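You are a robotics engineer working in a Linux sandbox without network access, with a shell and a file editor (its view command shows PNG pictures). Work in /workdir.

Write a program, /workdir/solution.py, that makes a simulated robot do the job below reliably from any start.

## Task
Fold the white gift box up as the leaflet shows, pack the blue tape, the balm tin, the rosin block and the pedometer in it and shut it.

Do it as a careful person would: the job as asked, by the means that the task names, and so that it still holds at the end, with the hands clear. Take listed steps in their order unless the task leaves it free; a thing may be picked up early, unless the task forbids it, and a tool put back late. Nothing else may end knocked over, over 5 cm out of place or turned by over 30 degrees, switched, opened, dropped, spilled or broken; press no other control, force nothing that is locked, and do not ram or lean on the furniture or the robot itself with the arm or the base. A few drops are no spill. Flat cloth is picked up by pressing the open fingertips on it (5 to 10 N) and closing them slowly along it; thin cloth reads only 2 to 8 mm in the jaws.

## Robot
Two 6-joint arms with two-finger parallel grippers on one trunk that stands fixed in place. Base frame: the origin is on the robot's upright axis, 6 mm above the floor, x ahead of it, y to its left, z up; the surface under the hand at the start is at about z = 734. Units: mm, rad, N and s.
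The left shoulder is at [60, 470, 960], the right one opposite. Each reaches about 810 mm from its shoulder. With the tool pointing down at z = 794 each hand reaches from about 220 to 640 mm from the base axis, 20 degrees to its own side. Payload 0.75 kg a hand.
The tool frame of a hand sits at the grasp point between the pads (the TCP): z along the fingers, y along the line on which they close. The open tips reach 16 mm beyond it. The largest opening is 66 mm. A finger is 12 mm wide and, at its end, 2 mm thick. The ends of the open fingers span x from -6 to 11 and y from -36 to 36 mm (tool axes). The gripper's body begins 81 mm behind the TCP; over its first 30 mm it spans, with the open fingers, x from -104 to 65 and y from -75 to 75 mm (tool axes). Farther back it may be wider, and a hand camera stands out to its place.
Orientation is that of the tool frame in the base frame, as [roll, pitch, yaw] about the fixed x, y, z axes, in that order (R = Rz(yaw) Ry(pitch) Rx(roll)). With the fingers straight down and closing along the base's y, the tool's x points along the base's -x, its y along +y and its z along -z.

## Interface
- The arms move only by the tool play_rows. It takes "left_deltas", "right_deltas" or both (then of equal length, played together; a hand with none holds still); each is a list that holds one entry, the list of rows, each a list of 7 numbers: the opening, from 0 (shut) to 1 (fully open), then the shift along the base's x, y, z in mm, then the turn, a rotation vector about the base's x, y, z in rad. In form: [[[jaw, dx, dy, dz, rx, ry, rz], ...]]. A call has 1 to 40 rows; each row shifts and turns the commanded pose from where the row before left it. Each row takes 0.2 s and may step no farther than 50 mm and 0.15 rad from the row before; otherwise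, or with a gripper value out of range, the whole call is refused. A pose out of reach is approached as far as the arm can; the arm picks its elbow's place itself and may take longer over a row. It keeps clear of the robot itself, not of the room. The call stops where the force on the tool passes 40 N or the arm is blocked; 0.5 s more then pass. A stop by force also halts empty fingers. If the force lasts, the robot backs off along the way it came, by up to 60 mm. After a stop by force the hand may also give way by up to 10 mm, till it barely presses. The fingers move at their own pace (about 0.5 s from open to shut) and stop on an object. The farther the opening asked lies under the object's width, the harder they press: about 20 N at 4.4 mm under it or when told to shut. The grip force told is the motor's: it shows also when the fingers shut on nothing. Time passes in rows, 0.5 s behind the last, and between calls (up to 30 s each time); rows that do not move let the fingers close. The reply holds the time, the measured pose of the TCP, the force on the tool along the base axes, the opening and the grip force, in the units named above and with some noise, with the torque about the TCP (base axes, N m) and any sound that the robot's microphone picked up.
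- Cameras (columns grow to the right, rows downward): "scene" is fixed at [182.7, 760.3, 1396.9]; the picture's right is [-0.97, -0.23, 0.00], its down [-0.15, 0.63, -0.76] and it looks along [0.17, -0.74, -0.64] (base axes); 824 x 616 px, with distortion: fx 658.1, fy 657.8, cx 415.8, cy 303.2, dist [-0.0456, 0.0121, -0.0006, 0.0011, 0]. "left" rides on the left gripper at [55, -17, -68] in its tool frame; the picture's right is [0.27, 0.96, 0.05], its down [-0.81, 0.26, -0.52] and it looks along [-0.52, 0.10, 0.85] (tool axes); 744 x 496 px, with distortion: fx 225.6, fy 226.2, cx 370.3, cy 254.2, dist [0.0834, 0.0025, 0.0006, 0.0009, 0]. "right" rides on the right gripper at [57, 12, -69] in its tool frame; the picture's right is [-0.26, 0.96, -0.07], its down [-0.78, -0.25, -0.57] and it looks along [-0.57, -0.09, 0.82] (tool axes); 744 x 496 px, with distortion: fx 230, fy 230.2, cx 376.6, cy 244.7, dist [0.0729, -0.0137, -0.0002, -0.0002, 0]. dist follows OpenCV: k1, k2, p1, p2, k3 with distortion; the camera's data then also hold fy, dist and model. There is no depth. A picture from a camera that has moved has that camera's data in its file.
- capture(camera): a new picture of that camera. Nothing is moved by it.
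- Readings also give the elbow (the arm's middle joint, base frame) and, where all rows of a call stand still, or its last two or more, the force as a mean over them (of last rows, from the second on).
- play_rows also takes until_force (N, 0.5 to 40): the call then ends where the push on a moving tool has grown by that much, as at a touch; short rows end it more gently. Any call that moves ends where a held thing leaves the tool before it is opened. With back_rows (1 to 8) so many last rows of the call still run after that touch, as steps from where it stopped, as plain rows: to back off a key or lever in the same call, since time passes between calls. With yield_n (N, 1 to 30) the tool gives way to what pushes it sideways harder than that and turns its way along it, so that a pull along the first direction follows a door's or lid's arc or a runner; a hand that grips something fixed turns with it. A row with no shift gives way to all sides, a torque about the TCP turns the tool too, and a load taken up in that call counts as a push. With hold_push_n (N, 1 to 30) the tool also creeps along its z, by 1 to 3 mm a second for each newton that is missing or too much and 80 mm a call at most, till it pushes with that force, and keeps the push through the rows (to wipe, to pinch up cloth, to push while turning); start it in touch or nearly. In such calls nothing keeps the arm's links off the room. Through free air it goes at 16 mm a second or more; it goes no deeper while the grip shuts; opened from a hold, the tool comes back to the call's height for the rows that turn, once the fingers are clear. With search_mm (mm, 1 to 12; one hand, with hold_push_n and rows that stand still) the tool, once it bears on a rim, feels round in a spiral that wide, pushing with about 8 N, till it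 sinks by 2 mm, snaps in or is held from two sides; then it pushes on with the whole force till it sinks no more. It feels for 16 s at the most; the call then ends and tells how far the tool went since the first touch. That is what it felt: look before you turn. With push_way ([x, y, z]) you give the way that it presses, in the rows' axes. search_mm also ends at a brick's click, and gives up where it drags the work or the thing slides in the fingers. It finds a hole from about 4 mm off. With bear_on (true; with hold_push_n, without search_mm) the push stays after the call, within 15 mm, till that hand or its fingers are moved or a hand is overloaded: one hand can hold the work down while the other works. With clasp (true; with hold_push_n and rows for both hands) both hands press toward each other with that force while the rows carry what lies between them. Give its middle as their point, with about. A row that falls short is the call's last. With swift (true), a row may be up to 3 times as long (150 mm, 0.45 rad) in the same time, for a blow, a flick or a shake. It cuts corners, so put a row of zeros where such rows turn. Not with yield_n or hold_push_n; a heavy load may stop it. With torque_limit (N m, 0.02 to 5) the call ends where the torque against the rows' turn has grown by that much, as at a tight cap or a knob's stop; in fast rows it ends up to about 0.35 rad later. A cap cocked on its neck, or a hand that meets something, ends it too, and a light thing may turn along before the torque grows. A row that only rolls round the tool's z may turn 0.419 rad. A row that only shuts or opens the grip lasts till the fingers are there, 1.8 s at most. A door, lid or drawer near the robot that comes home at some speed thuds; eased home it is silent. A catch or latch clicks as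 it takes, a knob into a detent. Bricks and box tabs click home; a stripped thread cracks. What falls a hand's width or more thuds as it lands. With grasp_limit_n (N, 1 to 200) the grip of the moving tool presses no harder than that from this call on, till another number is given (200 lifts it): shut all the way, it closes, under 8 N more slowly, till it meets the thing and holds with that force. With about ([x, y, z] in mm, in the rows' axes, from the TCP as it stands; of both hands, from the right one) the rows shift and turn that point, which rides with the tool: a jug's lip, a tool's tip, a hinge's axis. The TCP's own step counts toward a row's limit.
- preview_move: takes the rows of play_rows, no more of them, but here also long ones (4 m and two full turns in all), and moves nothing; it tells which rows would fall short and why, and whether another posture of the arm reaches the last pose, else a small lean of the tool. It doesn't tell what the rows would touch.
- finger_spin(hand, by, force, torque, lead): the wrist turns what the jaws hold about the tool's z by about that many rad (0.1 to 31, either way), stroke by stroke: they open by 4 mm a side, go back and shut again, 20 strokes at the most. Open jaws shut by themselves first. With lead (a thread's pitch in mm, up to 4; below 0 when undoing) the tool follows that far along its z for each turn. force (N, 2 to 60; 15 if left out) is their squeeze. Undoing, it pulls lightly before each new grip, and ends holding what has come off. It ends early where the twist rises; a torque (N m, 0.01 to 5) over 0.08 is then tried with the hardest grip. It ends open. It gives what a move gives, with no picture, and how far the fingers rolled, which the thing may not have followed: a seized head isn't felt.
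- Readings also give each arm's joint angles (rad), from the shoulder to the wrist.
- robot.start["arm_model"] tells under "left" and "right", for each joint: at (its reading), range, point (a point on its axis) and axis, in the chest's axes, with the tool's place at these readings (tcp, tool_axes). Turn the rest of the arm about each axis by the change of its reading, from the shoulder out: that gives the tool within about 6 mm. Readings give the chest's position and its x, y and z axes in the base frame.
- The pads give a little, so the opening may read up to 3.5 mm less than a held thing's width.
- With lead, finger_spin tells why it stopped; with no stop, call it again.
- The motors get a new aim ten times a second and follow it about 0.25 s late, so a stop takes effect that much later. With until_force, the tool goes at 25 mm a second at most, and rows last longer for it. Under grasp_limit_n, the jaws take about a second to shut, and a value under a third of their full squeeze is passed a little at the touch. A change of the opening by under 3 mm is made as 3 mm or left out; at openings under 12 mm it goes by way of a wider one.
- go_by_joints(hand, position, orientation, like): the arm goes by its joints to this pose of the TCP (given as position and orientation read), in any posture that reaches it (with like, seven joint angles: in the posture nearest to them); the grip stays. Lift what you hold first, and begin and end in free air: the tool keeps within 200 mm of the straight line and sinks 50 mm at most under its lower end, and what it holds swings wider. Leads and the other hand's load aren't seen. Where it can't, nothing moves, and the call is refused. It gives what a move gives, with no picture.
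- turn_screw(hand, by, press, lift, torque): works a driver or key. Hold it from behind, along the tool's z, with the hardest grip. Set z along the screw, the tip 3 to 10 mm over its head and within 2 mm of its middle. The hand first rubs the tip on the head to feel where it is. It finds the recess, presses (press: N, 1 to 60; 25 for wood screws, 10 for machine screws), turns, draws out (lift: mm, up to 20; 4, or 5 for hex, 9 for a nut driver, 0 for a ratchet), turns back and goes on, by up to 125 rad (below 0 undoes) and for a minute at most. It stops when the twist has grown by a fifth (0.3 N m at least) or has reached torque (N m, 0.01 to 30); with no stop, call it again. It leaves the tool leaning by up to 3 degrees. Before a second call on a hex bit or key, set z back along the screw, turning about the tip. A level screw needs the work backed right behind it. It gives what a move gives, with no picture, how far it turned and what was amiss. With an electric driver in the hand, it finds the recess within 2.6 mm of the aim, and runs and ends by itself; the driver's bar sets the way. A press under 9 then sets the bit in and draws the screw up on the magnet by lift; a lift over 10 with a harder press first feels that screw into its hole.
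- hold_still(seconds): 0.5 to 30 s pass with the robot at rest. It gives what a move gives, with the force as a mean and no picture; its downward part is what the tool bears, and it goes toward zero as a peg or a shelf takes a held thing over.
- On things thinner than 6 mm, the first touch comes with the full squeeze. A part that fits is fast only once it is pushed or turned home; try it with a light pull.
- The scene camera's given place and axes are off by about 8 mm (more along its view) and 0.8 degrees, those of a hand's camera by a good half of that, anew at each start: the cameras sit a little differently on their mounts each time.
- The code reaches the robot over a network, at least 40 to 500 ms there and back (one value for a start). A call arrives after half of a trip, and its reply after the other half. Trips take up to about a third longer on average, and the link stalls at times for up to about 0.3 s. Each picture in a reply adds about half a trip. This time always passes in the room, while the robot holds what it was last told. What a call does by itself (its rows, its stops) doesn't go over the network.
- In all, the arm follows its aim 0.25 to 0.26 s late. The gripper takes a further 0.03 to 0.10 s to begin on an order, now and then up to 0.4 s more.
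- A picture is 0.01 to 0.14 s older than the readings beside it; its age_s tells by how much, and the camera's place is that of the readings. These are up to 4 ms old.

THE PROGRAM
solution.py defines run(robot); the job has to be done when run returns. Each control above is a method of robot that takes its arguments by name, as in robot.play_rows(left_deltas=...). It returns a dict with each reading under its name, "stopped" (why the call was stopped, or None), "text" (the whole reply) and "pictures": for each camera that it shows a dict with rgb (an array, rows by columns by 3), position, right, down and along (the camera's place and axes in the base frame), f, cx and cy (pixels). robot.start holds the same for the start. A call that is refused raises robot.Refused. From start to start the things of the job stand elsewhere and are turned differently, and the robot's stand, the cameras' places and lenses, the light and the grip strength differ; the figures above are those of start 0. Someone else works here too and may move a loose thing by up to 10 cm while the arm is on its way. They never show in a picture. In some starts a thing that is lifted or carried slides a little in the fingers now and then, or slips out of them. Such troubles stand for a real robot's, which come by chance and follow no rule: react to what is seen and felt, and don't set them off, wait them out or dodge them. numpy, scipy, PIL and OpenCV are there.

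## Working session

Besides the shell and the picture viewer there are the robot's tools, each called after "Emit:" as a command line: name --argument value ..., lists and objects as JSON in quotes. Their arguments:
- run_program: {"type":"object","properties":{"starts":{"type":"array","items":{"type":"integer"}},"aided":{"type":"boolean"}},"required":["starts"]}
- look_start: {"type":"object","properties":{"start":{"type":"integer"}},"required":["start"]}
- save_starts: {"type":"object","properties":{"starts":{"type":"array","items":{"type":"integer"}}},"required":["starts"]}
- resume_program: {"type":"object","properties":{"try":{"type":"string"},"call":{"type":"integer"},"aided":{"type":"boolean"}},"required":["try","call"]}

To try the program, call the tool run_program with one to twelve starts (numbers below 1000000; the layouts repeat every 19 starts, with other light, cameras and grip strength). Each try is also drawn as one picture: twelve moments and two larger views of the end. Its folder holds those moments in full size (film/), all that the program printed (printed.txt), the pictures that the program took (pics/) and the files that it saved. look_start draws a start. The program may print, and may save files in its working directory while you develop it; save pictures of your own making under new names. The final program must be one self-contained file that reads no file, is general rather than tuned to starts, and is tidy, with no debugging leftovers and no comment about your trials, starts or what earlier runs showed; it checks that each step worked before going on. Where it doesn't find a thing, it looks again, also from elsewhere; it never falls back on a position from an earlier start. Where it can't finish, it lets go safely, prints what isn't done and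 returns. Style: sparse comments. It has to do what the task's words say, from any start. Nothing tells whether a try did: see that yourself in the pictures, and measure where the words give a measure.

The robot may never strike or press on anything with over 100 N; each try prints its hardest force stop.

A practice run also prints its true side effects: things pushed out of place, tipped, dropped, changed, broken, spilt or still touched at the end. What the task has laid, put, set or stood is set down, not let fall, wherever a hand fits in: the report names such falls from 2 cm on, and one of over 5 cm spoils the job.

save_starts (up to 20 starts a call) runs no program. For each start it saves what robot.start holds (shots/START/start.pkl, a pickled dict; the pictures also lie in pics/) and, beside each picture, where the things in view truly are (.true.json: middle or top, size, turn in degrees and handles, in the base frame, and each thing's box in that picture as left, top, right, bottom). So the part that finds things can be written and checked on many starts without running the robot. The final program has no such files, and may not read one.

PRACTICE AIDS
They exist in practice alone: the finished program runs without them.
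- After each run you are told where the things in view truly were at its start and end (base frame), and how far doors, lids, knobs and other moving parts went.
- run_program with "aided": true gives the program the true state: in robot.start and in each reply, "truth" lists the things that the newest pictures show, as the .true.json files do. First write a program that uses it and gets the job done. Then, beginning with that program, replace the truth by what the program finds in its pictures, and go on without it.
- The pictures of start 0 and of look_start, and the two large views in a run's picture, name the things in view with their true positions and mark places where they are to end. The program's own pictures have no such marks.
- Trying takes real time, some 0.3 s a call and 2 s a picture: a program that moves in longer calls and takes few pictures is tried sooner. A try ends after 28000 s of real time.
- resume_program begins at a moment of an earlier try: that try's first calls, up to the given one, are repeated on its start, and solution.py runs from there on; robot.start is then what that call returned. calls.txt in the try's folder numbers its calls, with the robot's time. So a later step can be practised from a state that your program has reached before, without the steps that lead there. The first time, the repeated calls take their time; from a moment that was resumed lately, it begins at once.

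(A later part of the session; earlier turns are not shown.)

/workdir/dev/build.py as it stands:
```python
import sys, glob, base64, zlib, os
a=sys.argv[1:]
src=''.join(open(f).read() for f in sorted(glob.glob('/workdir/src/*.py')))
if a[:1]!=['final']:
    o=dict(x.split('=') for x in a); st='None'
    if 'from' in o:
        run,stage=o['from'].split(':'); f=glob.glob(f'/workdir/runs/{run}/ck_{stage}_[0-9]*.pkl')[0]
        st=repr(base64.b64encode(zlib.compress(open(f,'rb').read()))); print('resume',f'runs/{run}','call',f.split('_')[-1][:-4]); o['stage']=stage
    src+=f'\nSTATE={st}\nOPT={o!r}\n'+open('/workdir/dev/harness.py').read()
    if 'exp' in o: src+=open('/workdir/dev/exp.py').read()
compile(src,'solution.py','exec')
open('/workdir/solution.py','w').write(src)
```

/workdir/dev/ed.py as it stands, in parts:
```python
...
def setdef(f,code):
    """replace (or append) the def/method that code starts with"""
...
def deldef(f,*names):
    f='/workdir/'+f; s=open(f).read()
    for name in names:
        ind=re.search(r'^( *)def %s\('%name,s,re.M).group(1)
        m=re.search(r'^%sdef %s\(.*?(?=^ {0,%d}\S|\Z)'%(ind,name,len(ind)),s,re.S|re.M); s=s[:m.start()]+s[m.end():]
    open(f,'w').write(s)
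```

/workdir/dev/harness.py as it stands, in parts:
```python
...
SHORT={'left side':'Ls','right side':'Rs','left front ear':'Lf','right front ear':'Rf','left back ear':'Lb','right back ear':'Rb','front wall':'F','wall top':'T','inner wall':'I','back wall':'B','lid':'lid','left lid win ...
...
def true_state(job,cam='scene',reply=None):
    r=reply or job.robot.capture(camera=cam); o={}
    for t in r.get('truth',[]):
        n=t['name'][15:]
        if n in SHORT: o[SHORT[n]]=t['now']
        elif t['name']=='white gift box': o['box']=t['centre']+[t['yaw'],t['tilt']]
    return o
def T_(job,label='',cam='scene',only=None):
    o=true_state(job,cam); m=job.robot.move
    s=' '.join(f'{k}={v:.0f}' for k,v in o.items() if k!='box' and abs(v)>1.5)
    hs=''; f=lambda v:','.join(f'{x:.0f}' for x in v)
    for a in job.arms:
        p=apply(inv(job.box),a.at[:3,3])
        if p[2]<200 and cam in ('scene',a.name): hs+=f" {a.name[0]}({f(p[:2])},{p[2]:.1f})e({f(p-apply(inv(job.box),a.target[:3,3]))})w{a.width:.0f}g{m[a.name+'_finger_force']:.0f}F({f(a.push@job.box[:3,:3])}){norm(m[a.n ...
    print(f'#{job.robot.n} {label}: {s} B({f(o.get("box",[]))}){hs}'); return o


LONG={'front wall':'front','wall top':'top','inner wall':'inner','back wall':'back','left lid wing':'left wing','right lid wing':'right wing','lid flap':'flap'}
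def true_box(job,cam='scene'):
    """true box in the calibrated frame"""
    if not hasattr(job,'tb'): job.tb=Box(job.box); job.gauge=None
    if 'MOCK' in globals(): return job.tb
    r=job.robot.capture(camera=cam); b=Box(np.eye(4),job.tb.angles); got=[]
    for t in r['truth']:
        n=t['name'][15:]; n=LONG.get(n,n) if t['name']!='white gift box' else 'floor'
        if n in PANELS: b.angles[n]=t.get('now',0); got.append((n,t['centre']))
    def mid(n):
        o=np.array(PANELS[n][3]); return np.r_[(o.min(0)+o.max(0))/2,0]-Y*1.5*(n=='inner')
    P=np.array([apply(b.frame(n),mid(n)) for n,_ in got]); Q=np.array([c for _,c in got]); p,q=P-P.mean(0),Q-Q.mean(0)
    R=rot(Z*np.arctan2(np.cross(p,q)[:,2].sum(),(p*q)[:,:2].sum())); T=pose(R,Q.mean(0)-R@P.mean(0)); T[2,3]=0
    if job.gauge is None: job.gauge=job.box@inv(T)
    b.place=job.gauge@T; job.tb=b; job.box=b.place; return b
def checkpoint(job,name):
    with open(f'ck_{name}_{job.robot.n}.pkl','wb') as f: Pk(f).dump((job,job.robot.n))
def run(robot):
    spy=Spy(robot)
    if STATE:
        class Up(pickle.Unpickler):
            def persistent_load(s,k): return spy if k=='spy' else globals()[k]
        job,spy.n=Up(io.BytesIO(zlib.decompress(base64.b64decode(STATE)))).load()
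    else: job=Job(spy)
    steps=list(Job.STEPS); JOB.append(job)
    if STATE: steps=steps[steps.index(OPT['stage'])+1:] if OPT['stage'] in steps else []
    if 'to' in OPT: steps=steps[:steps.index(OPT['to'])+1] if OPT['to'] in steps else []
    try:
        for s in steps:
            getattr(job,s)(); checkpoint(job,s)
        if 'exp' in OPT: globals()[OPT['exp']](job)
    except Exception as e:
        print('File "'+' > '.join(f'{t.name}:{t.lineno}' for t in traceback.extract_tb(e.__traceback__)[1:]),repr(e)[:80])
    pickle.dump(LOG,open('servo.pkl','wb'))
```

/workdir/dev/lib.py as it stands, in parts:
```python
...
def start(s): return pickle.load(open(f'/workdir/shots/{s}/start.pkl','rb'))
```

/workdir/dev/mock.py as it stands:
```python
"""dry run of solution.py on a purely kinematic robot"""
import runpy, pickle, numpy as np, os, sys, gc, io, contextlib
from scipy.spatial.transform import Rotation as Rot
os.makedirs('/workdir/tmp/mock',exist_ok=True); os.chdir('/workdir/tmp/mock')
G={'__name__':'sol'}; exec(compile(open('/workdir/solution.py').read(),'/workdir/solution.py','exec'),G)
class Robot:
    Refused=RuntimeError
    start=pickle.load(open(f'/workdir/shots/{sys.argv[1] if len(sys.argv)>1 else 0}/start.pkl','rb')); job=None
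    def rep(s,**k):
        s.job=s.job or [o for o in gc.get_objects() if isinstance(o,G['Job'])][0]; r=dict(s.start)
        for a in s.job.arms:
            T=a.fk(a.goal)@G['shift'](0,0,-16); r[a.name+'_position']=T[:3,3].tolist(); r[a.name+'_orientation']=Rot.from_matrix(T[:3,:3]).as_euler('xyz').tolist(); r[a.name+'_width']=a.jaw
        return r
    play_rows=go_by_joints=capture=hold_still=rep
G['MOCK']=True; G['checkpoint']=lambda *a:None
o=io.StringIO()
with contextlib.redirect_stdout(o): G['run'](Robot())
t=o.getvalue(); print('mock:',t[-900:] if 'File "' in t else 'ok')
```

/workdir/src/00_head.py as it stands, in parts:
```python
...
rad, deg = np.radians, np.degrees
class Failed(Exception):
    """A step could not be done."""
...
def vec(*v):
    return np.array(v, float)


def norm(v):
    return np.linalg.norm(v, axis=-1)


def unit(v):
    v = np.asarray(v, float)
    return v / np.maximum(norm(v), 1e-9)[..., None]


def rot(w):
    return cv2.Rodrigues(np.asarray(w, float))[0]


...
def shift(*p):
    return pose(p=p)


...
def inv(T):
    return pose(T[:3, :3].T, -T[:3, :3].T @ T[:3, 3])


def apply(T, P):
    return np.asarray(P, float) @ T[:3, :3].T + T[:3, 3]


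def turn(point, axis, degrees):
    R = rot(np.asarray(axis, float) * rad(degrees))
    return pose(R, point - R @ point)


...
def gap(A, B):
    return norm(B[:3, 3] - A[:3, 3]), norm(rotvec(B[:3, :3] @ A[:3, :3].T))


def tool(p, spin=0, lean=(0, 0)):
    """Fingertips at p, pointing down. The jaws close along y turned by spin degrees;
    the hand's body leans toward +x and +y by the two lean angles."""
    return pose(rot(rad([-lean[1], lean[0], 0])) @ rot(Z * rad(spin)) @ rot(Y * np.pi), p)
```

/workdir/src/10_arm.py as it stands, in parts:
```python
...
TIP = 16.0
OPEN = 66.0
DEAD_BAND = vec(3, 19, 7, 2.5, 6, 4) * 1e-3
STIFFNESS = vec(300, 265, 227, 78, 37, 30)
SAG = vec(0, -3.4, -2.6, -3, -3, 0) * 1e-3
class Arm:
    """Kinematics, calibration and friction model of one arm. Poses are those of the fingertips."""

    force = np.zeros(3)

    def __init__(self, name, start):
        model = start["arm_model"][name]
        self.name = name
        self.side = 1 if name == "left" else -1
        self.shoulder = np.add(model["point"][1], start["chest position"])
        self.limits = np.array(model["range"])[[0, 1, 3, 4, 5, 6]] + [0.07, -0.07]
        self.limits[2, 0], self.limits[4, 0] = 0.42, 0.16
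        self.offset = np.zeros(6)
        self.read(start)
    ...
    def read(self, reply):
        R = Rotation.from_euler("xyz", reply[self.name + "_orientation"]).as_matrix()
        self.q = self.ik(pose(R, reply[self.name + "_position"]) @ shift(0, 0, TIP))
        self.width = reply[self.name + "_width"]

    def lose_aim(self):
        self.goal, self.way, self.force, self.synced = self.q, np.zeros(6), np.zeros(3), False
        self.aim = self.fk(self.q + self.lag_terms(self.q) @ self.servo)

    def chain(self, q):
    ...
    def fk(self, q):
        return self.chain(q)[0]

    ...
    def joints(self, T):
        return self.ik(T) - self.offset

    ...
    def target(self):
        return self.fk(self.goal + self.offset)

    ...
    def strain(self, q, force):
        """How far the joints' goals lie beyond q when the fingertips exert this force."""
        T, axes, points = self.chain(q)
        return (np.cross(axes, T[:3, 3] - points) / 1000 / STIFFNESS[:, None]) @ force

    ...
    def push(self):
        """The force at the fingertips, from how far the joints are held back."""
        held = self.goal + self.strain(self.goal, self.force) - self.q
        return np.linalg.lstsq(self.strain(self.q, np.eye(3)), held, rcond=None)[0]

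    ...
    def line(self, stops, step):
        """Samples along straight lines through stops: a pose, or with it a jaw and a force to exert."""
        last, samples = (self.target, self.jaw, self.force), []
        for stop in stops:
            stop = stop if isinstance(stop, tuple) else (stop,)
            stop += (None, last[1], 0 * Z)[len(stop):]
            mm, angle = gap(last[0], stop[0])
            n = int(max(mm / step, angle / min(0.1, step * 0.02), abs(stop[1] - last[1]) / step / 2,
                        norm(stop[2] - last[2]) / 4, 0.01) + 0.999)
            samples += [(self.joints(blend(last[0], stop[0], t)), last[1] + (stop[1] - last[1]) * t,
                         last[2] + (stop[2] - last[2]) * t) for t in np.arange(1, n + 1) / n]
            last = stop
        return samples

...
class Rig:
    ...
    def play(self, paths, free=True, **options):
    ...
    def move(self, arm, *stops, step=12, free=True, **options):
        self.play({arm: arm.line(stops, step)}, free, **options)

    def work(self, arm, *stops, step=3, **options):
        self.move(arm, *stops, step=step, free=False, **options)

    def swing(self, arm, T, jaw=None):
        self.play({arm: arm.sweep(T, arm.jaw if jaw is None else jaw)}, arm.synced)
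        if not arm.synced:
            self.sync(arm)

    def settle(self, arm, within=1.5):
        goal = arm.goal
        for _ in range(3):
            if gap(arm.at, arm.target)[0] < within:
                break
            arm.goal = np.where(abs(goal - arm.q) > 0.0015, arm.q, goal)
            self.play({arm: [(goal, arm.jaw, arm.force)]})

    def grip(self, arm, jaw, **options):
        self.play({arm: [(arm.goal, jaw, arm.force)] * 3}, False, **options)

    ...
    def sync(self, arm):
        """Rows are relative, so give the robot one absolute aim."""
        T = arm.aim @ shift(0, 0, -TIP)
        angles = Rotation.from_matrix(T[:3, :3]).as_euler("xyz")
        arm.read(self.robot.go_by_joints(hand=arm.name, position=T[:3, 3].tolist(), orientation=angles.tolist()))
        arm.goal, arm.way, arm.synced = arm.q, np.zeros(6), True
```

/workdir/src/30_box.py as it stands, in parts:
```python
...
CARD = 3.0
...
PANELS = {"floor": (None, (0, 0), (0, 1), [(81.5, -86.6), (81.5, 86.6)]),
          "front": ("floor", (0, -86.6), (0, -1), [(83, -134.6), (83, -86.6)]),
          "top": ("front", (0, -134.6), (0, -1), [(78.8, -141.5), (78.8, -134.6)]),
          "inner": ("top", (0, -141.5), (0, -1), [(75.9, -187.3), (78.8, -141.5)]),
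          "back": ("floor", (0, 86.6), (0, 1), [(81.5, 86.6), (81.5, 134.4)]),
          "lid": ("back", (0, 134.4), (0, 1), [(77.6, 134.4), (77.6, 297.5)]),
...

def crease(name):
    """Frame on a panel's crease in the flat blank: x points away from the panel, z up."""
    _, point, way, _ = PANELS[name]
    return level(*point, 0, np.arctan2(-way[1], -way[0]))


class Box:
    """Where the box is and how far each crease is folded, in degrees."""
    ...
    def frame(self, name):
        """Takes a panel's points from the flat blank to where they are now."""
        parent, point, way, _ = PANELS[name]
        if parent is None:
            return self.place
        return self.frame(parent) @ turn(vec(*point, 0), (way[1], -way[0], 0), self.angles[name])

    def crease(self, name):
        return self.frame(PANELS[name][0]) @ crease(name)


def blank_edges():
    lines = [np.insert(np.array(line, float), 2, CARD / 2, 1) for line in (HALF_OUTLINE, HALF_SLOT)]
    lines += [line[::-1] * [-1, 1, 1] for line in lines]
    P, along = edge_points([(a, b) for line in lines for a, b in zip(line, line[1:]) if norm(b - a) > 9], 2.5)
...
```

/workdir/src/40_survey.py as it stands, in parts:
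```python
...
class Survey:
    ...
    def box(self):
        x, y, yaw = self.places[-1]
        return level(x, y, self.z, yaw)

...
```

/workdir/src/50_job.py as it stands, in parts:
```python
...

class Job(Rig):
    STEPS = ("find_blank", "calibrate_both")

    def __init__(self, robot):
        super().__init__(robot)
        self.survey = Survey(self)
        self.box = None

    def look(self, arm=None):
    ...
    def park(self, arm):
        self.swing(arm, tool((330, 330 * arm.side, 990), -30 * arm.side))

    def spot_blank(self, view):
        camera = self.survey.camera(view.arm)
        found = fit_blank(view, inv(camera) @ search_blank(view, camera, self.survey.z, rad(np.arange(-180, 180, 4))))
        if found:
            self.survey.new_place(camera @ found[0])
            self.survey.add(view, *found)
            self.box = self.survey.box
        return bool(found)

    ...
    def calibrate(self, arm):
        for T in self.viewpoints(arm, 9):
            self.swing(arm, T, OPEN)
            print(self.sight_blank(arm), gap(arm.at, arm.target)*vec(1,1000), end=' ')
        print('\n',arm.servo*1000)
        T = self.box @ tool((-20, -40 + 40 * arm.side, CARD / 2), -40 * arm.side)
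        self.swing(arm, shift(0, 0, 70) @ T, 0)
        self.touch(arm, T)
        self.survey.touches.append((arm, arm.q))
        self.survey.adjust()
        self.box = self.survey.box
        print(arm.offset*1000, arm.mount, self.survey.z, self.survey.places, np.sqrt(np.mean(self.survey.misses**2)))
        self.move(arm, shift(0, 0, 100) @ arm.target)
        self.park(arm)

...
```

```bash
cd /workdir
cp dev/exp.py dev/exp_old1.py
cat > dev/exp.py <<'EOF'

def goto(j,arm,T,jaw,up=110):
    z=j.box[2,3]+up
    if arm.target[2,3]<z-5: j.move(arm,shift(0,0,z-arm.target[2,3])@arm.target,free=False,step=20)
    j.swing(arm,shift(0,0,max(0,z-T[2,3]))@T,jaw)
    if T[2,3]<z: j.move(arm,T)
def leave(j,arm,h=50,jaw=None):
    j.move(arm,(shift(0,0,h)@arm.target,arm.jaw if jaw is None else jaw),free=False); j.sync(arm)
def hold(j,arm,x,y,spin,lean,F=20,jaw=60):
    T=j.box@tool((x,y,1.5),spin,lean); goto(j,arm,shift(0,0,12)@T,jaw); j.work(arm,T,(T,jaw,-Z*F))
def pad(C,x,z,along,out,spin,w,side=0):
    return C@turn(vec(x,along,z),Y,-out)@turn(vec(x,along,z),X,-side)@tool((x+w/2,along,z),spin)
def drag(j,arm,d,spin,lean,F=8):
    hold(j,arm,0,40,spin,lean,F); j.work(arm,(shift(*d,0)@arm.target,60,-Z*F),step=6); leave(j,arm); T_(j,'drag')
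def edge(r,t): return -r*np.cos(rad(t))-1.5*np.sin(rad(t)),r*np.sin(rad(t))-1.5*np.cos(rad(t))
def pry(j,arm,name,r,along,spin,G,to=32):
    b=true_box(j); C=b.crease(name); inw=C[:3,0]; N=2*G
    P=lambda x,z,w=66: pad(C,x,z,along,6,spin,w)
    goto(j,arm,P(-r-4,10),66,70); j.settle(arm); j.work(arm,P(-r-4,-1.5),(P(-r-4,-1.5),66,-Z*5))
    j.grip(arm,30,grasp_limit_n=G); T_(j,'pre',arm.name)
    j.work(arm,(P(-r-4,-1.5),30,-Z*5+inw*N*0.6)); T_(j,'ff',arm.name)
    for ts in ((1,4,8),(12,16),(20,26,to)):
        j.work(arm,*[(P(*edge(r,t),58),30,inw*N*0.6+Z*min(t/2-2,3)) for t in ts],step=1); o=T_(j,ts[-1],arm.name)
        if arm.width<33: break
    j.work(arm,(shift(*(-inw*6))@arm.target,66),grasp_limit_n=200); leave(j,arm,40); T_(j,'rest',arm.name)

def e1(j):
    L,R=j.arms; true_box(j)
    drag(j,L,(0,70),-90,(0,10)); true_box(j); j.park(L)
    hold(j,R,0,-55,90,(0,-25)); checkpoint(j,'held')
    pry(j,L,'left side',48.1,45,-90,7)
    pry(j,L,'right side',48.1,-45,90,7); checkpoint(j,'pried')
EOF
python3 dev/build.py exp=e1 from=010_start0:calibrate_both && python3 dev/mock.py
```

```text
resume runs/010_start0 call 57
mock: #64 drag:  B() l(-17,108,51.5)e(0,0,0)w60g0F(0,0,0)2
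#73 pre:  B() l(-101,45,1.9)e(0,0,0)w30g0F(-0,-0,-5)2
#75 ff:  B() l(-101,45,1.9)e(0,-0,0)w30g0F(8,0,-5)2
#77 8:  B() l(-100,45,8.2)e(-0,0,-0)w30g0F(8,-0,2)2
#81 rest:  B() l(-106,45,48.2)e(0,0,0)w66g0F(0,0,0)2
File "e1:751 > pry:738 > goto:724 > swing:277 > play:246 Failed("a pose is out of the left arm's reach")
```

```bash
cd /workdir; ls runs/021_start0 runs/021_start0/film | head -40; cat tmp/crop.py; python3 -c "
import pickle
s=pickle.load(open('shots/0/start.pkl','rb')); print(s['arm_model']['left']['range'])"
```

```text
runs/021_start0:
calls.txt
ck_lifted_84.pkl
film
film.png
pics
printed.txt
servo.pkl
solution.py

runs/021_start0/film:
00_146s.png
01_155s.png
02_160s.png
03_170s.png
04_180s.png
05_215s.png
06_226s.png
07_244s.png
08_257s.png
09_271s.png
10_287s.png
11_302s.png
import cv2, numpy as np, sys
out=sys.argv[1]; cols=int(sys.argv[2]); sc=float(sys.argv[3]); x0,y0,x1,y1=map(int,sys.argv[4].split(',')); fs=sys.argv[5:]
o=[]
for f in fs:
    c=cv2.resize(cv2.imread(f)[y0:y1,x0:x1],None,fx=sc,fy=sc,interpolation=cv2.INTER_CUBIC if sc>1 else cv2.INTER_AREA)
    c=(255*(c/255.)**0.7).astype(np.uint8)
    cv2.putText(c,f.split('/')[-1][:-4],(3,15),0,0.5,(0,0,255),1); o.append(c)
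while len(o)%cols: o.append(o[0]*0)
cv2.imwrite(out,np.vstack([np.hstack(o[i:i+cols]) for i in range(0,len(o),cols)]))
[[-3.05433, 3.05433], [-1.81514, 1.22173], [0.0, 0.0], [0.03491, 3.10669], [-3.05433, 3.05433], [-1.8326, 2.19911], [-3.05433, 3.05433]]
```

```bash
cd /workdir; python3 tmp/crop.py tmp/a.png 2 1.3 200,60,600,460 runs/021_start0/film/03_170s.png runs/021_start0/film/11_302s.png
```

```text
(no output)
```

View /workdir/tmp/a.png

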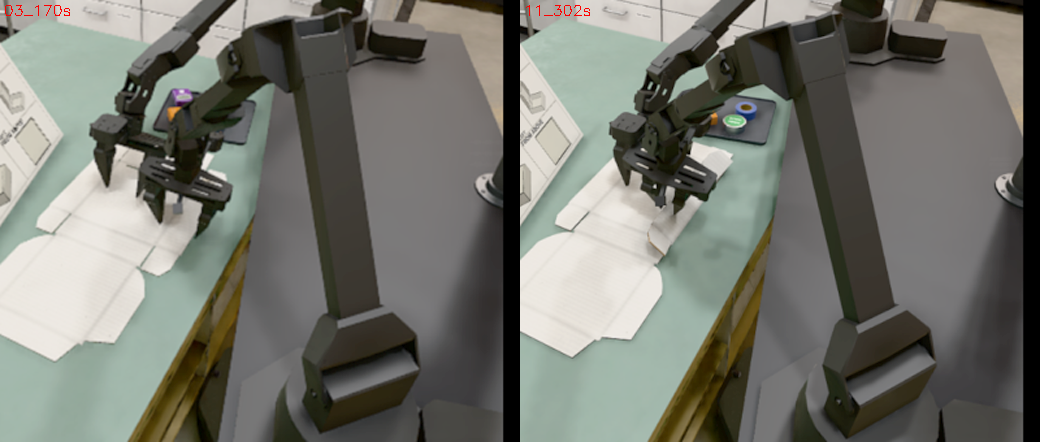

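```bash
cd /workdir; cat > src/45_room.py <<'EOF'


# ---------------------------------------------------------------- planning

# Balls (x, y, z, radius) that cover a hand and one finger, measured from the fingertips.
PALM = np.array([(x, y, -104, 17) for x in (-14, 14) for y in (-62, -31, 0, 31, 62)] + [
    (56, 0, -98, 20), (-86, 0, -133, 29), (-50, 0, -128, 24), (0, 0, -140, 36), (0, 0, -180, 34), (0, 0, -216, 40)], float)
FINGER = np.array([(0, 2, -7, 6), (0, 5, -19, 9), (-9, 7, -34, 9), (9, 7, -34, 9), (-15, 11, -52, 12),
                   (15, 11, -52, 12), (-19, 15, -74, 15), (19, 15, -74, 15)], float)
TRUNK_X, TRUNK_Z = 180, 833


def balls(arm, q, jaw):
    T, _, points = arm.chain(q + arm.offset)
    finger = FINGER + (0, jaw / 2, 0, 0)
    hand = np.vstack([finger, finger * (1, -1, 1, 1), PALM])
    forearm = [np.r_[points[3] + (points[2] - points[3]) * t, 36] for t in (0.2, 0.4, 0.6, 0.8)]
    return np.vstack([np.c_[apply(T, hand[:, :3]), hand[:, 3]], forearm])


def clearance(A, B):
    return (cdist(A[:, :3], B[:, :3]) - A[:, 3:] - B[:, 3]).min() if len(B) else 999.0


def tight(room, wanted):
    """A cost that is 0 with the wanted room, 1 with none, and steep beyond."""
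    return max(0, 1 - room / wanted) ** 2


class Option:
    """One way for an arm to do a stroke, given as (pose, jaw) stops, with what speaks against it."""

    def __init__(self, arm, stops, cost=0.0, **choices):
        self.__dict__.update(choices, arm=arm, stops=stops, cost=cost)


class Planner(Rig):
    """Chooses postures and free paths that keep clear of the robot, the room and the box."""

    def __init__(self, robot):
        super().__init__(robot)
        self.box, self.table, self.things = None, 0.0, np.zeros((0, 4))

    def other(self, arm):
        return self.arms[arm is self.left]

    def body(self, arm):
        return balls(arm, arm.q, arm.width)

    def room(self, B):
        trunk = np.maximum(B[:, 0] - TRUNK_X, B[:, 2] - TRUNK_Z) - B[:, 3]
        table = (B[:, 2] - B[:, 3] - self.table)[B[:, 3] > 15]
        return min(trunk.min(), table.min() + 8, clearance(B, self.things))

    def rate(self, options, keep=40):
        """The best of the options, with the costs of reach and of nearness to the room added."""
        for option in options:
            arm = option.arm
            option.q = np.array([arm.joints(stop[0]) for stop in option.stops])
            turns = abs(np.diff(option.q, axis=0)).max(initial=0)
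            option.cost += tight(min(map(arm.margin, option.q)), 0.16) + max(0, turns - 0.7) ** 2 * 4
            option.cost += max(0, abs(option.q[:, 3]).max() - 1.3)
        rated = []
        for option in sorted(options, key=lambda o: o.cost)[:3 * keep]:
            option.balls = np.vstack([balls(option.arm, q, stop[1]) for q, stop in zip(option.q, option.stops)])
            option.cost += tight(self.room(option.balls), 16)
            rated.append(option)
        return sorted(rated, key=lambda o: o.cost)[:keep]

    def choose(self, options, others=None, worst=2.5):
        """The best option, or the best pair of options for the two arms."""
        options = self.rate(options)
        partners = self.rate(others) if others else [Option(None, [], balls=self.body(self.other(options[0].arm)))]
        cost, pair = np.inf, None
        for a, b in sorted(product(options, partners), key=lambda p: p[0].cost + p[1].cost):
            if a.cost + b.cost < cost and (c := a.cost + b.cost + tight(clearance(a.balls, b.balls), 16)) < cost:
                cost, pair = c, (a, b)
        self.cost = cost
        if cost > worst:
            raise Failed("there is no room for the hands")
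        return pair if others else pair[0]

    def route(self, arm, T, jaw):
        """Joint waypoints to T through free air."""
        q, other = arm.joints(T), self.body(self.other(arm))
        card = self.box.balls() if self.box else np.zeros((0, 4))

        def room(q):
            B = balls(arm, q, max(jaw, arm.jaw))
            return min(self.room(B), clearance(B, other), clearance(B, card), B[0, 2] - self.table, 20)

        def over(T, height, back):
            away = unit((arm.shoulder - T[:3, 3]) * (0.3, 1, 0)) * back
            q = arm.joints(shift(*away[:2], max(0, self.table + height - T[2, 3])) @ T)
            return np.clip(q, *arm.limits.T)

        needed, best = min(room(arm.goal), room(q)) - 3, (-np.inf, None)
        for back, height in product((0, 50, 110, 170), (0, 70, 110, 160, 220, 290)):
            ways = [arm.goal, over(arm.target, height, back), over(T, height, back), q]
            free = min(room(a + (b - a) * t) for a, b in zip(ways, ways[1:])
                       for t in np.linspace(0, 1, int((abs(b - a) * (25, 25, 20, 8, 10, 5)).max()) + 2))
            best = max(best, (free, ways[1:]), key=lambda b: b[0])
            if free >= needed:
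                break
        if best[0] < min(needed, 0):
            raise Failed(f"the {arm.name} hand has no free way")
        return best[1]

    def goto(self, arm, T, jaw):
        self.swing(arm, self.route(arm, T, jaw), jaw)

    def approach(self, arm, T, jaw, height=60, short=10):
        """Come down on T from above, and stop a little short of it."""
        self.goto(arm, shift(0, 0, height) @ T, jaw)
        self.move(arm, shift(0, 0, short) @ T)
        self.settle(arm)

    def leave(self, arm, height=60, jaw=None):
        self.work(arm, (shift(0, 0, height) @ arm.target, arm.jaw if jaw is None else jaw), step=12)
        self.sync(arm)

    def park(self, arm):
        self.goto(arm, tool((330, 330 * arm.side, 990), -30 * arm.side), OPEN)
EOF
dev/p <<'EOF'
sub('src/00_head.py','import cv2','from itertools import product\n\nimport cv2','from scipy.spatial.transform','from scipy.spatial.distance import cdist\nfrom scipy.spatial.transform')
setdef('src/10_arm.py','''
    def sweep(self, ways, jaw):
        samples = []
        for a, b in zip([self.goal] + ways, ways):
            n = int(max(abs(b - a).max() / 0.11, gap(self.fk(a), self.fk(b))[0] / 28) + 0.99)
            samples += [a + (b - a) * t for t in np.arange(1, n + 1) / max(n, 1)]
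        samples = [self.goal] + samples + [ways[-1]]
        samples[-2] = 0.3 * samples[max(-3, -len(samples))] + 0.7 * ways[-1]
        return [(q, jaw, 0 * Z) for q in samples[1:]]

    def swing(self, arm, ways, jaw):
        self.play({arm: arm.sweep(ways, jaw)}, arm.synced)
        if not arm.synced:
            self.sync(arm)
''')
sub('src/30_box.py','''        return self.frame(PANELS[name][0]) @ crease(name)
''','''        return self.frame(PANELS[name][0]) @ crease(name)

    def balls(self, names=PANELS):
        P = np.vstack([apply(self.frame(name), GRIDS[name]) for name in names])
        return np.c_[P, np.full(len(P), 3.0)]
''','''def crease(name):
    """Frame''','''def grid(outline):
    outline = np.array(outline, float)
    rim = np.vstack([np.linspace(a, b, int(norm(b - a) / 14) + 2) for a, b in zip(outline, np.roll(outline, 1, 0))])
    rings = np.linspace(0, 1, int(np.ptp(outline, axis=0).min() / 30) + 2)[1:]
    return np.insert(np.vstack([rim.mean(0) + (rim - rim.mean(0)) * k for k in rings]), 2, 0, 1)


GRIDS = {name: grid(panel[3]) for name, panel in PANELS.items()}


def crease(name):
    """Frame''')
s=open('/workdir/src/50_job.py').read()
s=s.replace('class Job(Rig)','class Job(Planner)').replace('        self.box = None\n','').replace('self.box = self.survey.box','self.adopt_survey()').replace('self.box','self.survey.box').replace('self.swing(arm, T, OPEN)','self.goto(arm, T, OPEN)').replace('self.swing(arm, shift','self.goto(arm, shift')
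open('/workdir/src/50_job.py','w').write(s)
deldef('src/50_job.py','park')
sub('src/50_job.py','    def spot_blank','''    def adopt_survey(self):
        self.box, self.table = Box(self.survey.box), self.survey.z - CARD / 2

    def spot_blank''')
sub('dev/harness.py',"    else: job=Job(spy)","        if isinstance(job.box,np.ndarray): job.adopt_survey(); job.things=np.zeros((0,4))\n    else: job=Job(spy)")
s=open('/workdir/dev/harness.py').read()
s=s.replace('inv(job.box)','inv(job.box.place)').replace('job.box[:3,:3]','job.box.place[:3,:3]').replace("job.tb=Box(job.box); job.gauge=None","job.tb=job.box; job.gauge=None").replace("return job.tb\n","return job.box\n").replace("job.gauge=job.box@","job.gauge=job.box.place@").replace("job.box=b.place","job.box=b").replace('Box(np.eye(4),job.tb.angles)','Box(np.eye(4),job.box.angles)')
open('/workdir/dev/harness.py','w').write(s)
EOF
cat > dev/exp.py <<'EOF'

def holds(j,arm,spots,spins=range(-180,180,30),jaw=60):
    o=[]
    for (x,y),spin,lean,sw in product(spots,spins,(0,15,28,42,55),(-25,0,25)):
        p=apply(j.box.place,(x,y,1.5)); d=unit((arm.shoulder-p)*(1,1,0))@rot(Z*rad(sw)); T=j.box.place@tool((x,y,1.5),spin)
        ax=T[:3,1]; s=np.cross(Z,d)@ax
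        if sw or abs(s)<0.3: continue
        o.append(Option(arm,[(turn(p,ax*np.sign(s),lean)@T,jaw)],(lean/90)**2,at=(x,y,spin,lean)))
    return o
def hold(j,o,F=20):
    T,jaw=o.stops[0]; j.approach(o.arm,T,jaw,70); j.work(o.arm,T,(T,jaw,-Z*F))
def pad(C,x,z,along,out,spin,w,side=0):
    return C@turn(vec(x,along,z),Y,-out)@turn(vec(x,along,z),X,-side)@tool((x+w/2,along,z),spin)
def drag(j,arm,d,F=8):
    o=j.choose(holds(j,arm,[(0,20)])); hold(j,o,F); j.work(arm,(shift(*d,0)@arm.target,60,-Z*F),step=6); j.leave(arm); T_(j,'drag'); j.box.place=shift(*d,0)@j.box.place
def edge(r,t): return -r*np.cos(rad(t))-1.5*np.sin(rad(t)),r*np.sin(rad(t))-1.5*np.cos(rad(t))
def pry(j,arm,name,r,along,spin,G,to=32):
    b=true_box(j); C=b.crease(name); inw=C[:3,0]; N=2*G
    P=lambda x,z,w=66: pad(C,x,z,along,6,spin,w)
    j.approach(arm,P(-r-4,-1.5),66); j.work(arm,P(-r-4,-1.5),(P(-r-4,-1.5),66,-Z*5))
    j.grip(arm,30,grasp_limit_n=G); T_(j,'pre',arm.name)
    j.work(arm,(P(-r-4,-1.5),30,-Z*5+inw*N*0.6)); T_(j,'ff',arm.name)
    for ts in ((1,4,8),(12,16),(20,26,to)):
        j.work(arm,*[(P(*edge(r,t),58),30,inw*N*0.6+Z*min(t/2-2,3)) for t in ts],step=1); o=T_(j,ts[-1],arm.name)
        if arm.width<33: break
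    j.work(arm,(shift(*(-inw*6))@arm.target,66),grasp_limit_n=200); j.leave(arm,40); T_(j,'rest',arm.name)
def sides(j,arm,name):
    C=j.box.crease(name)
    return [Option(arm,[(pad(C,*edge(48,t),al,6,sp,66),66) for t in (0,60,100,150)],(al/200)**2,al=al,sp=sp) for al in (-60,-30,0,30,60) for sp in (90,-90)]
def e1(j):
    L,R=j.arms; true_box(j)
    drag(j,L,(0,70)); true_box(j); j.park(L); checkpoint(j,'dragged')
    for name in ('left side','right side'):
        w,h=j.choose(sides(j,L,name),holds(j,R,product((-30,0,30),(-60,-30)),(90,-90,60,-60,120,-120))); print(j.cost,w.al,w.sp,h.at)
        hold(j,h); pry(j,L,name,48.1,w.al,w.sp,7); j.park(L); j.leave(R)
    checkpoint(j,'pried')
EOF
sed -i "s/t\[-900:\] if 'File \"' in t else 'ok'/'\\\\n'.join(l for l in t.splitlines() if l[:1]!='#')[-900:]/" dev/mock.py; tail -1 dev/mock.py
python3 dev/build.py exp=e1 from=010_start0:calibrate_both && time python3 dev/mock.py
```

```text
t=o.getvalue(); print('mock:','\n'.join(l for l in t.splitlines() if l[:1]!='#')[-900:])
resume runs/010_start0 call 57
mock: 0.11929012345679013 30 90 (30, -60, -90, 28)
0.13481553590163667 -60 90 (-30, -60, -120, 15)
real	0m1.018s
user	0m0.989s
sys	0m0.130s
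```

Emit:
resume_program --try "runs/010_start0" --call 57 --aided true

```text
start 0: the program ran to its end; ended at 301 s after 63 calls; force stops 0; side effects: none; picture: runs/026_start0/film.png
truly, at the start (base frame, mm): white gift box middle [390.0, 57.0, 735.0], turned -14.0 degrees; blue tape middle [272.0, -260.0, 748.0], turned 16.0 degrees; white gift box inside top [391.0, 58.0, 737.0], turned -14.0 degrees; balm tin middle [288.0, -204.0, 748.0], turned -5.0 degrees; rosin block middle [359.0, -218.0, 748.0], turned 115.0 degrees; pedometer middle [374.0, -292.0, 747.0], turned 23.0 degrees; white gift box left front ear middle [261.0, -28.0, 735.0], turned to -0.0 degrees (shut 90.0, open 0.0); white gift box front wall middle [364.0, -51.0, 735.0], turned to -0.0 degrees (shut 90.0, open 0.0); white gift box left side middle [288.0, 81.0, 735.0], turned to 0.0 degrees (shut 90.0, open 0.0); white gift box wall top middle [358.0, -78.0, 735.0], turned to -0.0 degrees (shut 90.0, open 0.0); white gift box inner wall middle [352.0, -104.0, 735.0], turned to 0.0 degrees (shut 90.0, open 0.0); gift goods tray middle [313.0, -247.0, 739.0], turned -92.0 degrees; white gift box right front ear middle [467.0, -77.0, 735.0], turned to -0.0 degrees (shut 90.0, open 0.0); white gift box left back ear middle [314.0, 188.0, 735.0], turned to 0.0 degrees (shut 90.0, open 0.0); white gift box right side middle [493.0, 32.0, 735.0], turned to 0.0 degrees (shut 90.0, open 0.0); white gift box back wall middle [416.0, 164.0, 735.0], turned to -0.0 degrees (shut 90.0, open 0.0)
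truly, at the end (base frame, mm): white gift box middle [379.0, 100.0, 735.0], turned -10.0 degrees; blue tape middle [272.0, -260.0, 748.0], turned 16.0 degrees; white gift box inside top [379.0, 102.0, 737.0], turned -10.0 degrees; balm tin middle [288.0, -204.0, 748.0], turned -5.0 degrees; rosin block middle [359.0, -218.0, 748.0], turned 115.0 degrees; pedometer middle [374.0, -292.0, 747.0], turned 23.0 degrees; white gift box front wall middle [358.0, -9.0, 735.0], turned to 0.0 degrees (shut 90.0, open 0.0); white gift box left side middle [275.0, 119.0, 735.0], turned to 0.0 degrees (shut 90.0, open 0.0); white gift box wall top middle [354.0, -36.0, 735.0], turned to -0.0 degrees (shut 90.0, open 0.0); white gift box left front ear middle [254.0, 8.0, 735.0], turned to 0.0 degrees (shut 90.0, open 0.0); white gift box inner wall middle [349.0, -63.0, 735.0], turned to -0.0 degrees (shut 90.0, open 0.0); white gift box right side middle [483.0, 81.0, 735.0], turned to 0.2 degrees (shut 90.0, open 0.0); white gift box right front ear middle [462.0, -30.0, 735.0], turned to 0.0 degrees (shut 90.0, open 0.0); white gift box back wall middle [399.0, 209.0, 735.0], turned to -0.0 degrees (shut 90.0, open 0.0); white gift box left back ear middle [295.0, 227.0, 735.0], turned to 0.0 degrees (shut 90.0, open 0.0); white gift box right back ear middle [502.0, 189.0, 735.0], turned to 0.0 degrees (shut 90.0, open 0.0)
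truly, parts that move: white gift box left front ear turns from 90 (shut) to 0 (open) degrees: -0 at the start, -0 to -0 on the way, 0 at the end; white gift box front wall turns from 90 (shut) to 0 (open) degrees: -0 at the start, -0 to 0.1 on the way, 0 at the end; white gift box left side turns from 90 (shut) to 0 (open) degrees: 0 at the start, 0 to 11.3 on the way, 0 at the end; white gift box wall top turns from 90 (shut) to 0 (open) degrees: -0 at the start, -0 to -0 on the way, -0 at the end; white gift box inner wall turns from 90 (shut) to 0 (open) degrees: 0 at the start, 0 to 0 on the way, -0 at the end; white gift box right front ear turns from 90 (shut) to 0 (open) degrees: -0 at the start, -0 to -0 on the way, 0 at the end; white gift box left back ear turns from 90 (shut) to 0 (open) degrees: 0 at the start, 0 to 0 on the way, 0 at the end; white gift box right side turns from 90 (shut) to 0 (open) degrees: 0 at the start, 0 to 8 on the way, 0.2 at the end
#65 drag:  B(390,110,735,-14,0) l(-16,88,62.7)e(0,0,0)w60g0F(0,0,0)8
0.11929012345679013 30 90 (30, -60, -90, 28)
#80 pre:  B(387,107,735,-14,0) l(-111,30,0.8)e(-10,0,-1)w43g6F(8,5,-7)22
#82 ff:  B(393,103,735,-15,0) l(-101,29,2.1)e(-0,-1,0)w40g6F(7,2,-3)19
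#84 8: Ls=4 B(393,103,735,-15,0) l(-100,28,5.2)e(1,-2,-3)w40g7F(7,2,9)14
#86 16: Ls=11 B(393,102,735,-15,0) l(-99,28,11.4)e(0,-2,-3)w40g7F(5,2,12)19
#88 32:  B(394,102,735,-16,0) l(-79,22,36.6)e(15,-8,9)w31g0F(-1,-1,-1)9
#92 rest:  B(394,102,735,-15,0) l(-100,30,68.3)e(0,0,0)w66g0F(0,0,0)9
0.16273177423918142 -60 90 (-30, -60, -120, 15)
#109 pre:  B(385,100,735,-13,0) l(106,69,-0.5)e(5,9,-2)w32g5F(-5,-5,-2)14
#111 ff:  B(381,103,735,-11,0) l(98,74,0.2)e(-2,14,-2)w33g7F(-7,-8,-6)22
#113 8: Rs=8 B(380,103,735,-11,0) l(98,75,7.2)e(-3,15,-1)w32g5F(-6,-8,0)35
#117 rest:  B(380,104,735,-11,0) l(108,61,46.8)e(0,0,0)w66g0F(0,0,0)12
```

```bash
cd /workdir; dev/p <<'EOF'
sub('src/10_arm.py',"    force = np.zeros(3)\n\n","",
"self.q, np.zeros(6), np.zeros(3), False","self.q, np.zeros(6), FREE, False",
"OPEN = 66.0\n","OPEN = 66.0\nFREE = np.zeros(6)\n",
'''exert this force."""
        T, axes, points = self.chain(q)
        return (np.cross(axes, T[:3, 3] - points) / 1000''','''exert this force and torque (N mm)."""
        T, axes, points = self.chain(q)
        return (np.c_[np.cross(axes, T[:3, 3] - points), axes] / 1000''',
"self.strain(self.q, np.eye(3))","self.strain(self.q, np.eye(6, 3))",
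"            stop += (None, last[1], 0 * Z)[len(stop):]\n","            stop += (None, last[1], FREE)[len(stop):]\n            stop = stop[0], stop[1], np.r_[stop[2], FREE][:6]\n",
"norm(stop[2] - last[2]) / 4","norm((stop[2] - last[2])[:3]) / 4",
"[(q, jaw, 0 * Z)","[(q, jaw, FREE)")
sub('dev/harness.py',"    else: job=Job(spy)","        for a in job.arms: a.force=np.r_[getattr(a,'force',FREE),FREE][:6]\n    else: job=Job(spy)")
setdef('dev/exp.py','''
def pinch(j,arm,name,r,along,spin,a0=-2.6,F=14,Gs=(10,16,21),tq=1,to=34,step=1):
    b=true_box(j,arm.name); C=b.crease(name)@shift(0,along,0); th=b.angles[name]; key=[v for k,v in SHORT.items() if LONG.get(k,k)==name][0]
    def P(x,a,w,F=0,lift=0,jaw=None,share=1):
        return (C@turn(vec(x,0,1.5),Y,a)@tool((x-w/2,0,1.5),spin),w if jaw is None else jaw,np.r_[-Z*F,C[:3,1]*tq*(share*F+2*lift)*w/2])
    d=66-r-4; T=P(d,a0,66)[0]
    j.approach(arm,T,66,50,8); j.work(arm,P(d,a0,66),P(d,a0,66,4,share=0),step=2)
    j.work(arm,P(d-4,a0,60,4,share=0),step=30); j.work(arm,P(d-4,a0,60,F,share=0))
    j.grip(arm,0,grasp_limit_n=Gs[0]); w0=arm.width or 60
    A=inv(C)@arm.at; zs=sorted([apply(A,(0,s*w0/2,0)) for s in (1,-1)],key=lambda p:p[0]); out=f'{name} a0 {a0} F {F} G {Gs} tq {tq}: z {zs[0][2]+1.5:.1f} {zs[1][2]-1.5:.1f} w {w0:.1f}'
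    x=d-4-30+w0/2; d=w0+1-r
    for G,ts in zip(Gs+Gs[-1:],((2,5),(8,11),(15,20),(27,to))):
        path=[]
        for t in ts:
            v=vec(*edge(r,t))-(d,1.5); path.append(P(x,deg(np.arctan2(v[1],-v[0]))+2.9+a0,norm(v)-1,F,min(t*0.9,10),0))
        j.work(arm,*path,step=step,grasp_limit_n=G); o=true_state(j,arm.name); out+=f' |{t}>{o.get(key,-1):.0f} w{arm.width:.0f}'
        if arm.width<w0-14: break
    j.work(arm,(arm.target,66),step=30,grasp_limit_n=200); j.leave(arm,50); o=true_state(j,arm.name); print(out,'rest',o.get(key),o.get('box'))

def e2(j):
    L,R=j.arms
    for name,r,al,sp,kw in (('left side',48.1,0,-90,{}),('right side',48.1,-40,90,{}),('left wing',39.5,0,-90,{}),('right wing',39.5,0,90,{}),('flap',40.2,0,-90,{})):
        try: pinch(j,L,name,r,al,sp,**kw)
        except Failed as e: print('File "',name,e); j.leave(L,50,66)
''')
EOF
python3 dev/build.py exp=e2 from=026_start0:dragged && time python3 dev/mock.py
```

```text
resume runs/026_start0 call 67
mock: left side a0 -2.6 F 14 G (10, 16, 21) tq 1: z 0.3 -0.0 w 60.0 |5>-1 w0 rest None None
right side a0 -2.6 F 14 G (10, 16, 21) tq 1: z 0.3 -0.0 w 60.0 |5>-1 w0 rest None None
left wing a0 -2.6 F 14 G (10, 16, 21) tq 1: z 0.3 0.0 w 60.0 |5>-1 w0 rest None None
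right wing a0 -2.6 F 14 G (10, 16, 21) tq 1: z 0.3 -0.0 w 60.0 |5>-1 w0 rest None None
File " flap a pose is out of the left arm's reach
real	0m0.820s
user	0m0.780s
sys	0m0.098s
```

```bash
cd /workdir; sed -i "s/('flap',40.2,0,-90/('flap',40.2,0,90/" dev/exp.py; python3 dev/build.py exp=e2 from=026_start0:dragged && python3 dev/mock.py | tail -1
```

```text
resume runs/026_start0 call 67
flap a0 -2.6 F 14 G (10, 16, 21) tq 1: z 0.3 0.0 w 60.0 |5>-1 w0 rest None None
```

Emit:
resume_program --try "runs/026_start0" --call 67 --aided true

```text
start 0: the program ran to its end; ended at 335 s after 81 calls; force stops 0; side effects: none; picture: runs/027_start0/film.png
truly, at the start (base frame, mm): white gift box middle [390.0, 57.0, 735.0], turned -14.0 degrees; blue tape middle [272.0, -260.0, 748.0], turned 16.0 degrees; white gift box inside top [391.0, 58.0, 737.0], turned -14.0 degrees; balm tin middle [288.0, -204.0, 748.0], turned -5.0 degrees; rosin block middle [359.0, -218.0, 748.0], turned 115.0 degrees; pedometer middle [374.0, -292.0, 747.0], turned 23.0 degrees; white gift box left front ear middle [261.0, -28.0, 735.0], turned to -0.0 degrees (shut 90.0, open 0.0); white gift box front wall middle [364.0, -51.0, 735.0], turned to -0.0 degrees (shut 90.0, open 0.0); white gift box left side middle [288.0, 81.0, 735.0], turned to 0.0 degrees (shut 90.0, open 0.0); white gift box wall top middle [358.0, -78.0, 735.0], turned to -0.0 degrees (shut 90.0, open 0.0); white gift box inner wall middle [352.0, -104.0, 735.0], turned to 0.0 degrees (shut 90.0, open 0.0); gift goods tray middle [313.0, -247.0, 739.0], turned -92.0 degrees; white gift box right front ear middle [467.0, -77.0, 735.0], turned to -0.0 degrees (shut 90.0, open 0.0);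 white gift box left back ear middle [314.0, 188.0, 735.0], turned to 0.0 degrees (shut 90.0, open 0.0); white gift box right side middle [493.0, 32.0, 735.0], turned to 0.0 degrees (shut 90.0, open 0.0); white gift box back wall middle [416.0, 164.0, 735.0], turned to -0.0 degrees (shut 90.0, open 0.0)
truly, at the end (base frame, mm): white gift box middle [407.0, 83.0, 735.0], turned -16.0 degrees; blue tape middle [272.0, -260.0, 748.0], turned 16.0 degrees; white gift box inside top [408.0, 85.0, 737.0], turned -16.0 degrees; balm tin middle [288.0, -204.0, 748.0], turned -5.0 degrees; rosin block middle [359.0, -218.0, 748.0], turned 115.0 degrees; pedometer middle [374.0, -292.0, 747.0], turned 23.0 degrees; white gift box lid flap middle [494.0, 389.0, 735.0], turned to 0.0 degrees (shut 90.0, open 0.0); white gift box lid middle [466.0, 291.0, 735.0], turned to -0.0 degrees (shut 90.0, open 0.0); white gift box right lid wing middle [559.0, 268.0, 735.0], turned to 0.6 degrees (shut 90.0, open 0.0); white gift box left lid wing middle [375.0, 321.0, 735.0], turned to 0.1 degrees (shut 90.0, open 0.0); white gift box back wall middle [438.0, 190.0, 735.0], turned to 0.0 degrees (shut 90.0, open 0.0); white gift box right back ear middle [539.0, 161.0, 735.0], turned to 0.0 degrees (shut 90.0, open 0.0); white gift box left back ear middle [336.0, 218.0, 737.0], turned to -0.0 degrees (shut 90.0, open 0.0); gift goods tray middle [313.0, -247.0, 739.0], turned -92.0 degrees; gift box leaflet middle [690.0, 104.0, 866.0], turned -92.0 degrees; white gift box right side middle [509.0, 55.0, 735.0], turned to 0.7 degrees (shut 90.0, open 0.0)
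truly, parts that move: white gift box left front ear turns from 90 (shut) to 0 (open) degrees: -0 at the start, -0 to -0 on the way, -0 at the end; white gift box front wall turns from 90 (shut) to 0 (open) degrees: -0 at the start, -0 to -0 on the way, 0 at the end; white gift box left side turns from 90 (shut) to 0 (open) degrees: 0 at the start, 0 to 16.6 on the way, 3.6 at the end; white gift box wall top turns from 90 (shut) to 0 (open) degrees: -0 at the start, -0 to -0 on the way, -0 at the end; white gift box inner wall turns from 90 (shut) to 0 (open) degrees: 0 at the start, 0 to 0 on the way, -0 at the end; white gift box right front ear turns from 90 (shut) to 0 (open) degrees: -0 at the start, -0 to -0 on the way, 0 at the end; white gift box left back ear turns from 90 (shut) to 0 (open) degrees: 0 at the start, 0 to 0 on the way, -0 at the end; white gift box right side turns from 90 (shut) to 0 (open) degrees: 0 at the start, 0 to 4.9 on the way, 0.7 at the end
left side a0 -2.6 F 14 G (10, 16, 21) tq 1: z 0.7 0.3 w 56.3 |5>5 w56 |11>9 w46 |20>17 w45 |34>3 w0 rest 3.3 [403.0, 106.0, 735.0, -14.0, 0]
right side a0 -2.6 F 14 G (10, 16, 21) tq 1: z -0.2 -0.6 w 58.8 |5>5 w59 |11>1 w0 rest 0.8 [406.0, 104.0, 735.0, -14.0, 0]
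left wing a0 -2.6 F 14 G (10, 16, 21) tq 1: z 0.0 -0.4 w 55.7 |5>5 w53 |11>10 w38 rest 0.0 [411.0, 101.0, 735.0, -16.0, 0]
right wing a0 -2.6 F 14 G (10, 16, 21) tq 1: z -1.0 -1.2 w 58.8 |5>5 w58 |11>1 w15 rest 0.6 [413.0, 100.0, 735.0, -16.0, 0]
flap a0 -2.6 F 14 G (10, 16, 21) tq 1: z -0.8 -1.1 w 58.8 |5>5 w49 |11>0 w0 rest 0.0 [407.0, 83.0, 735.0, -16.0, 0]
```

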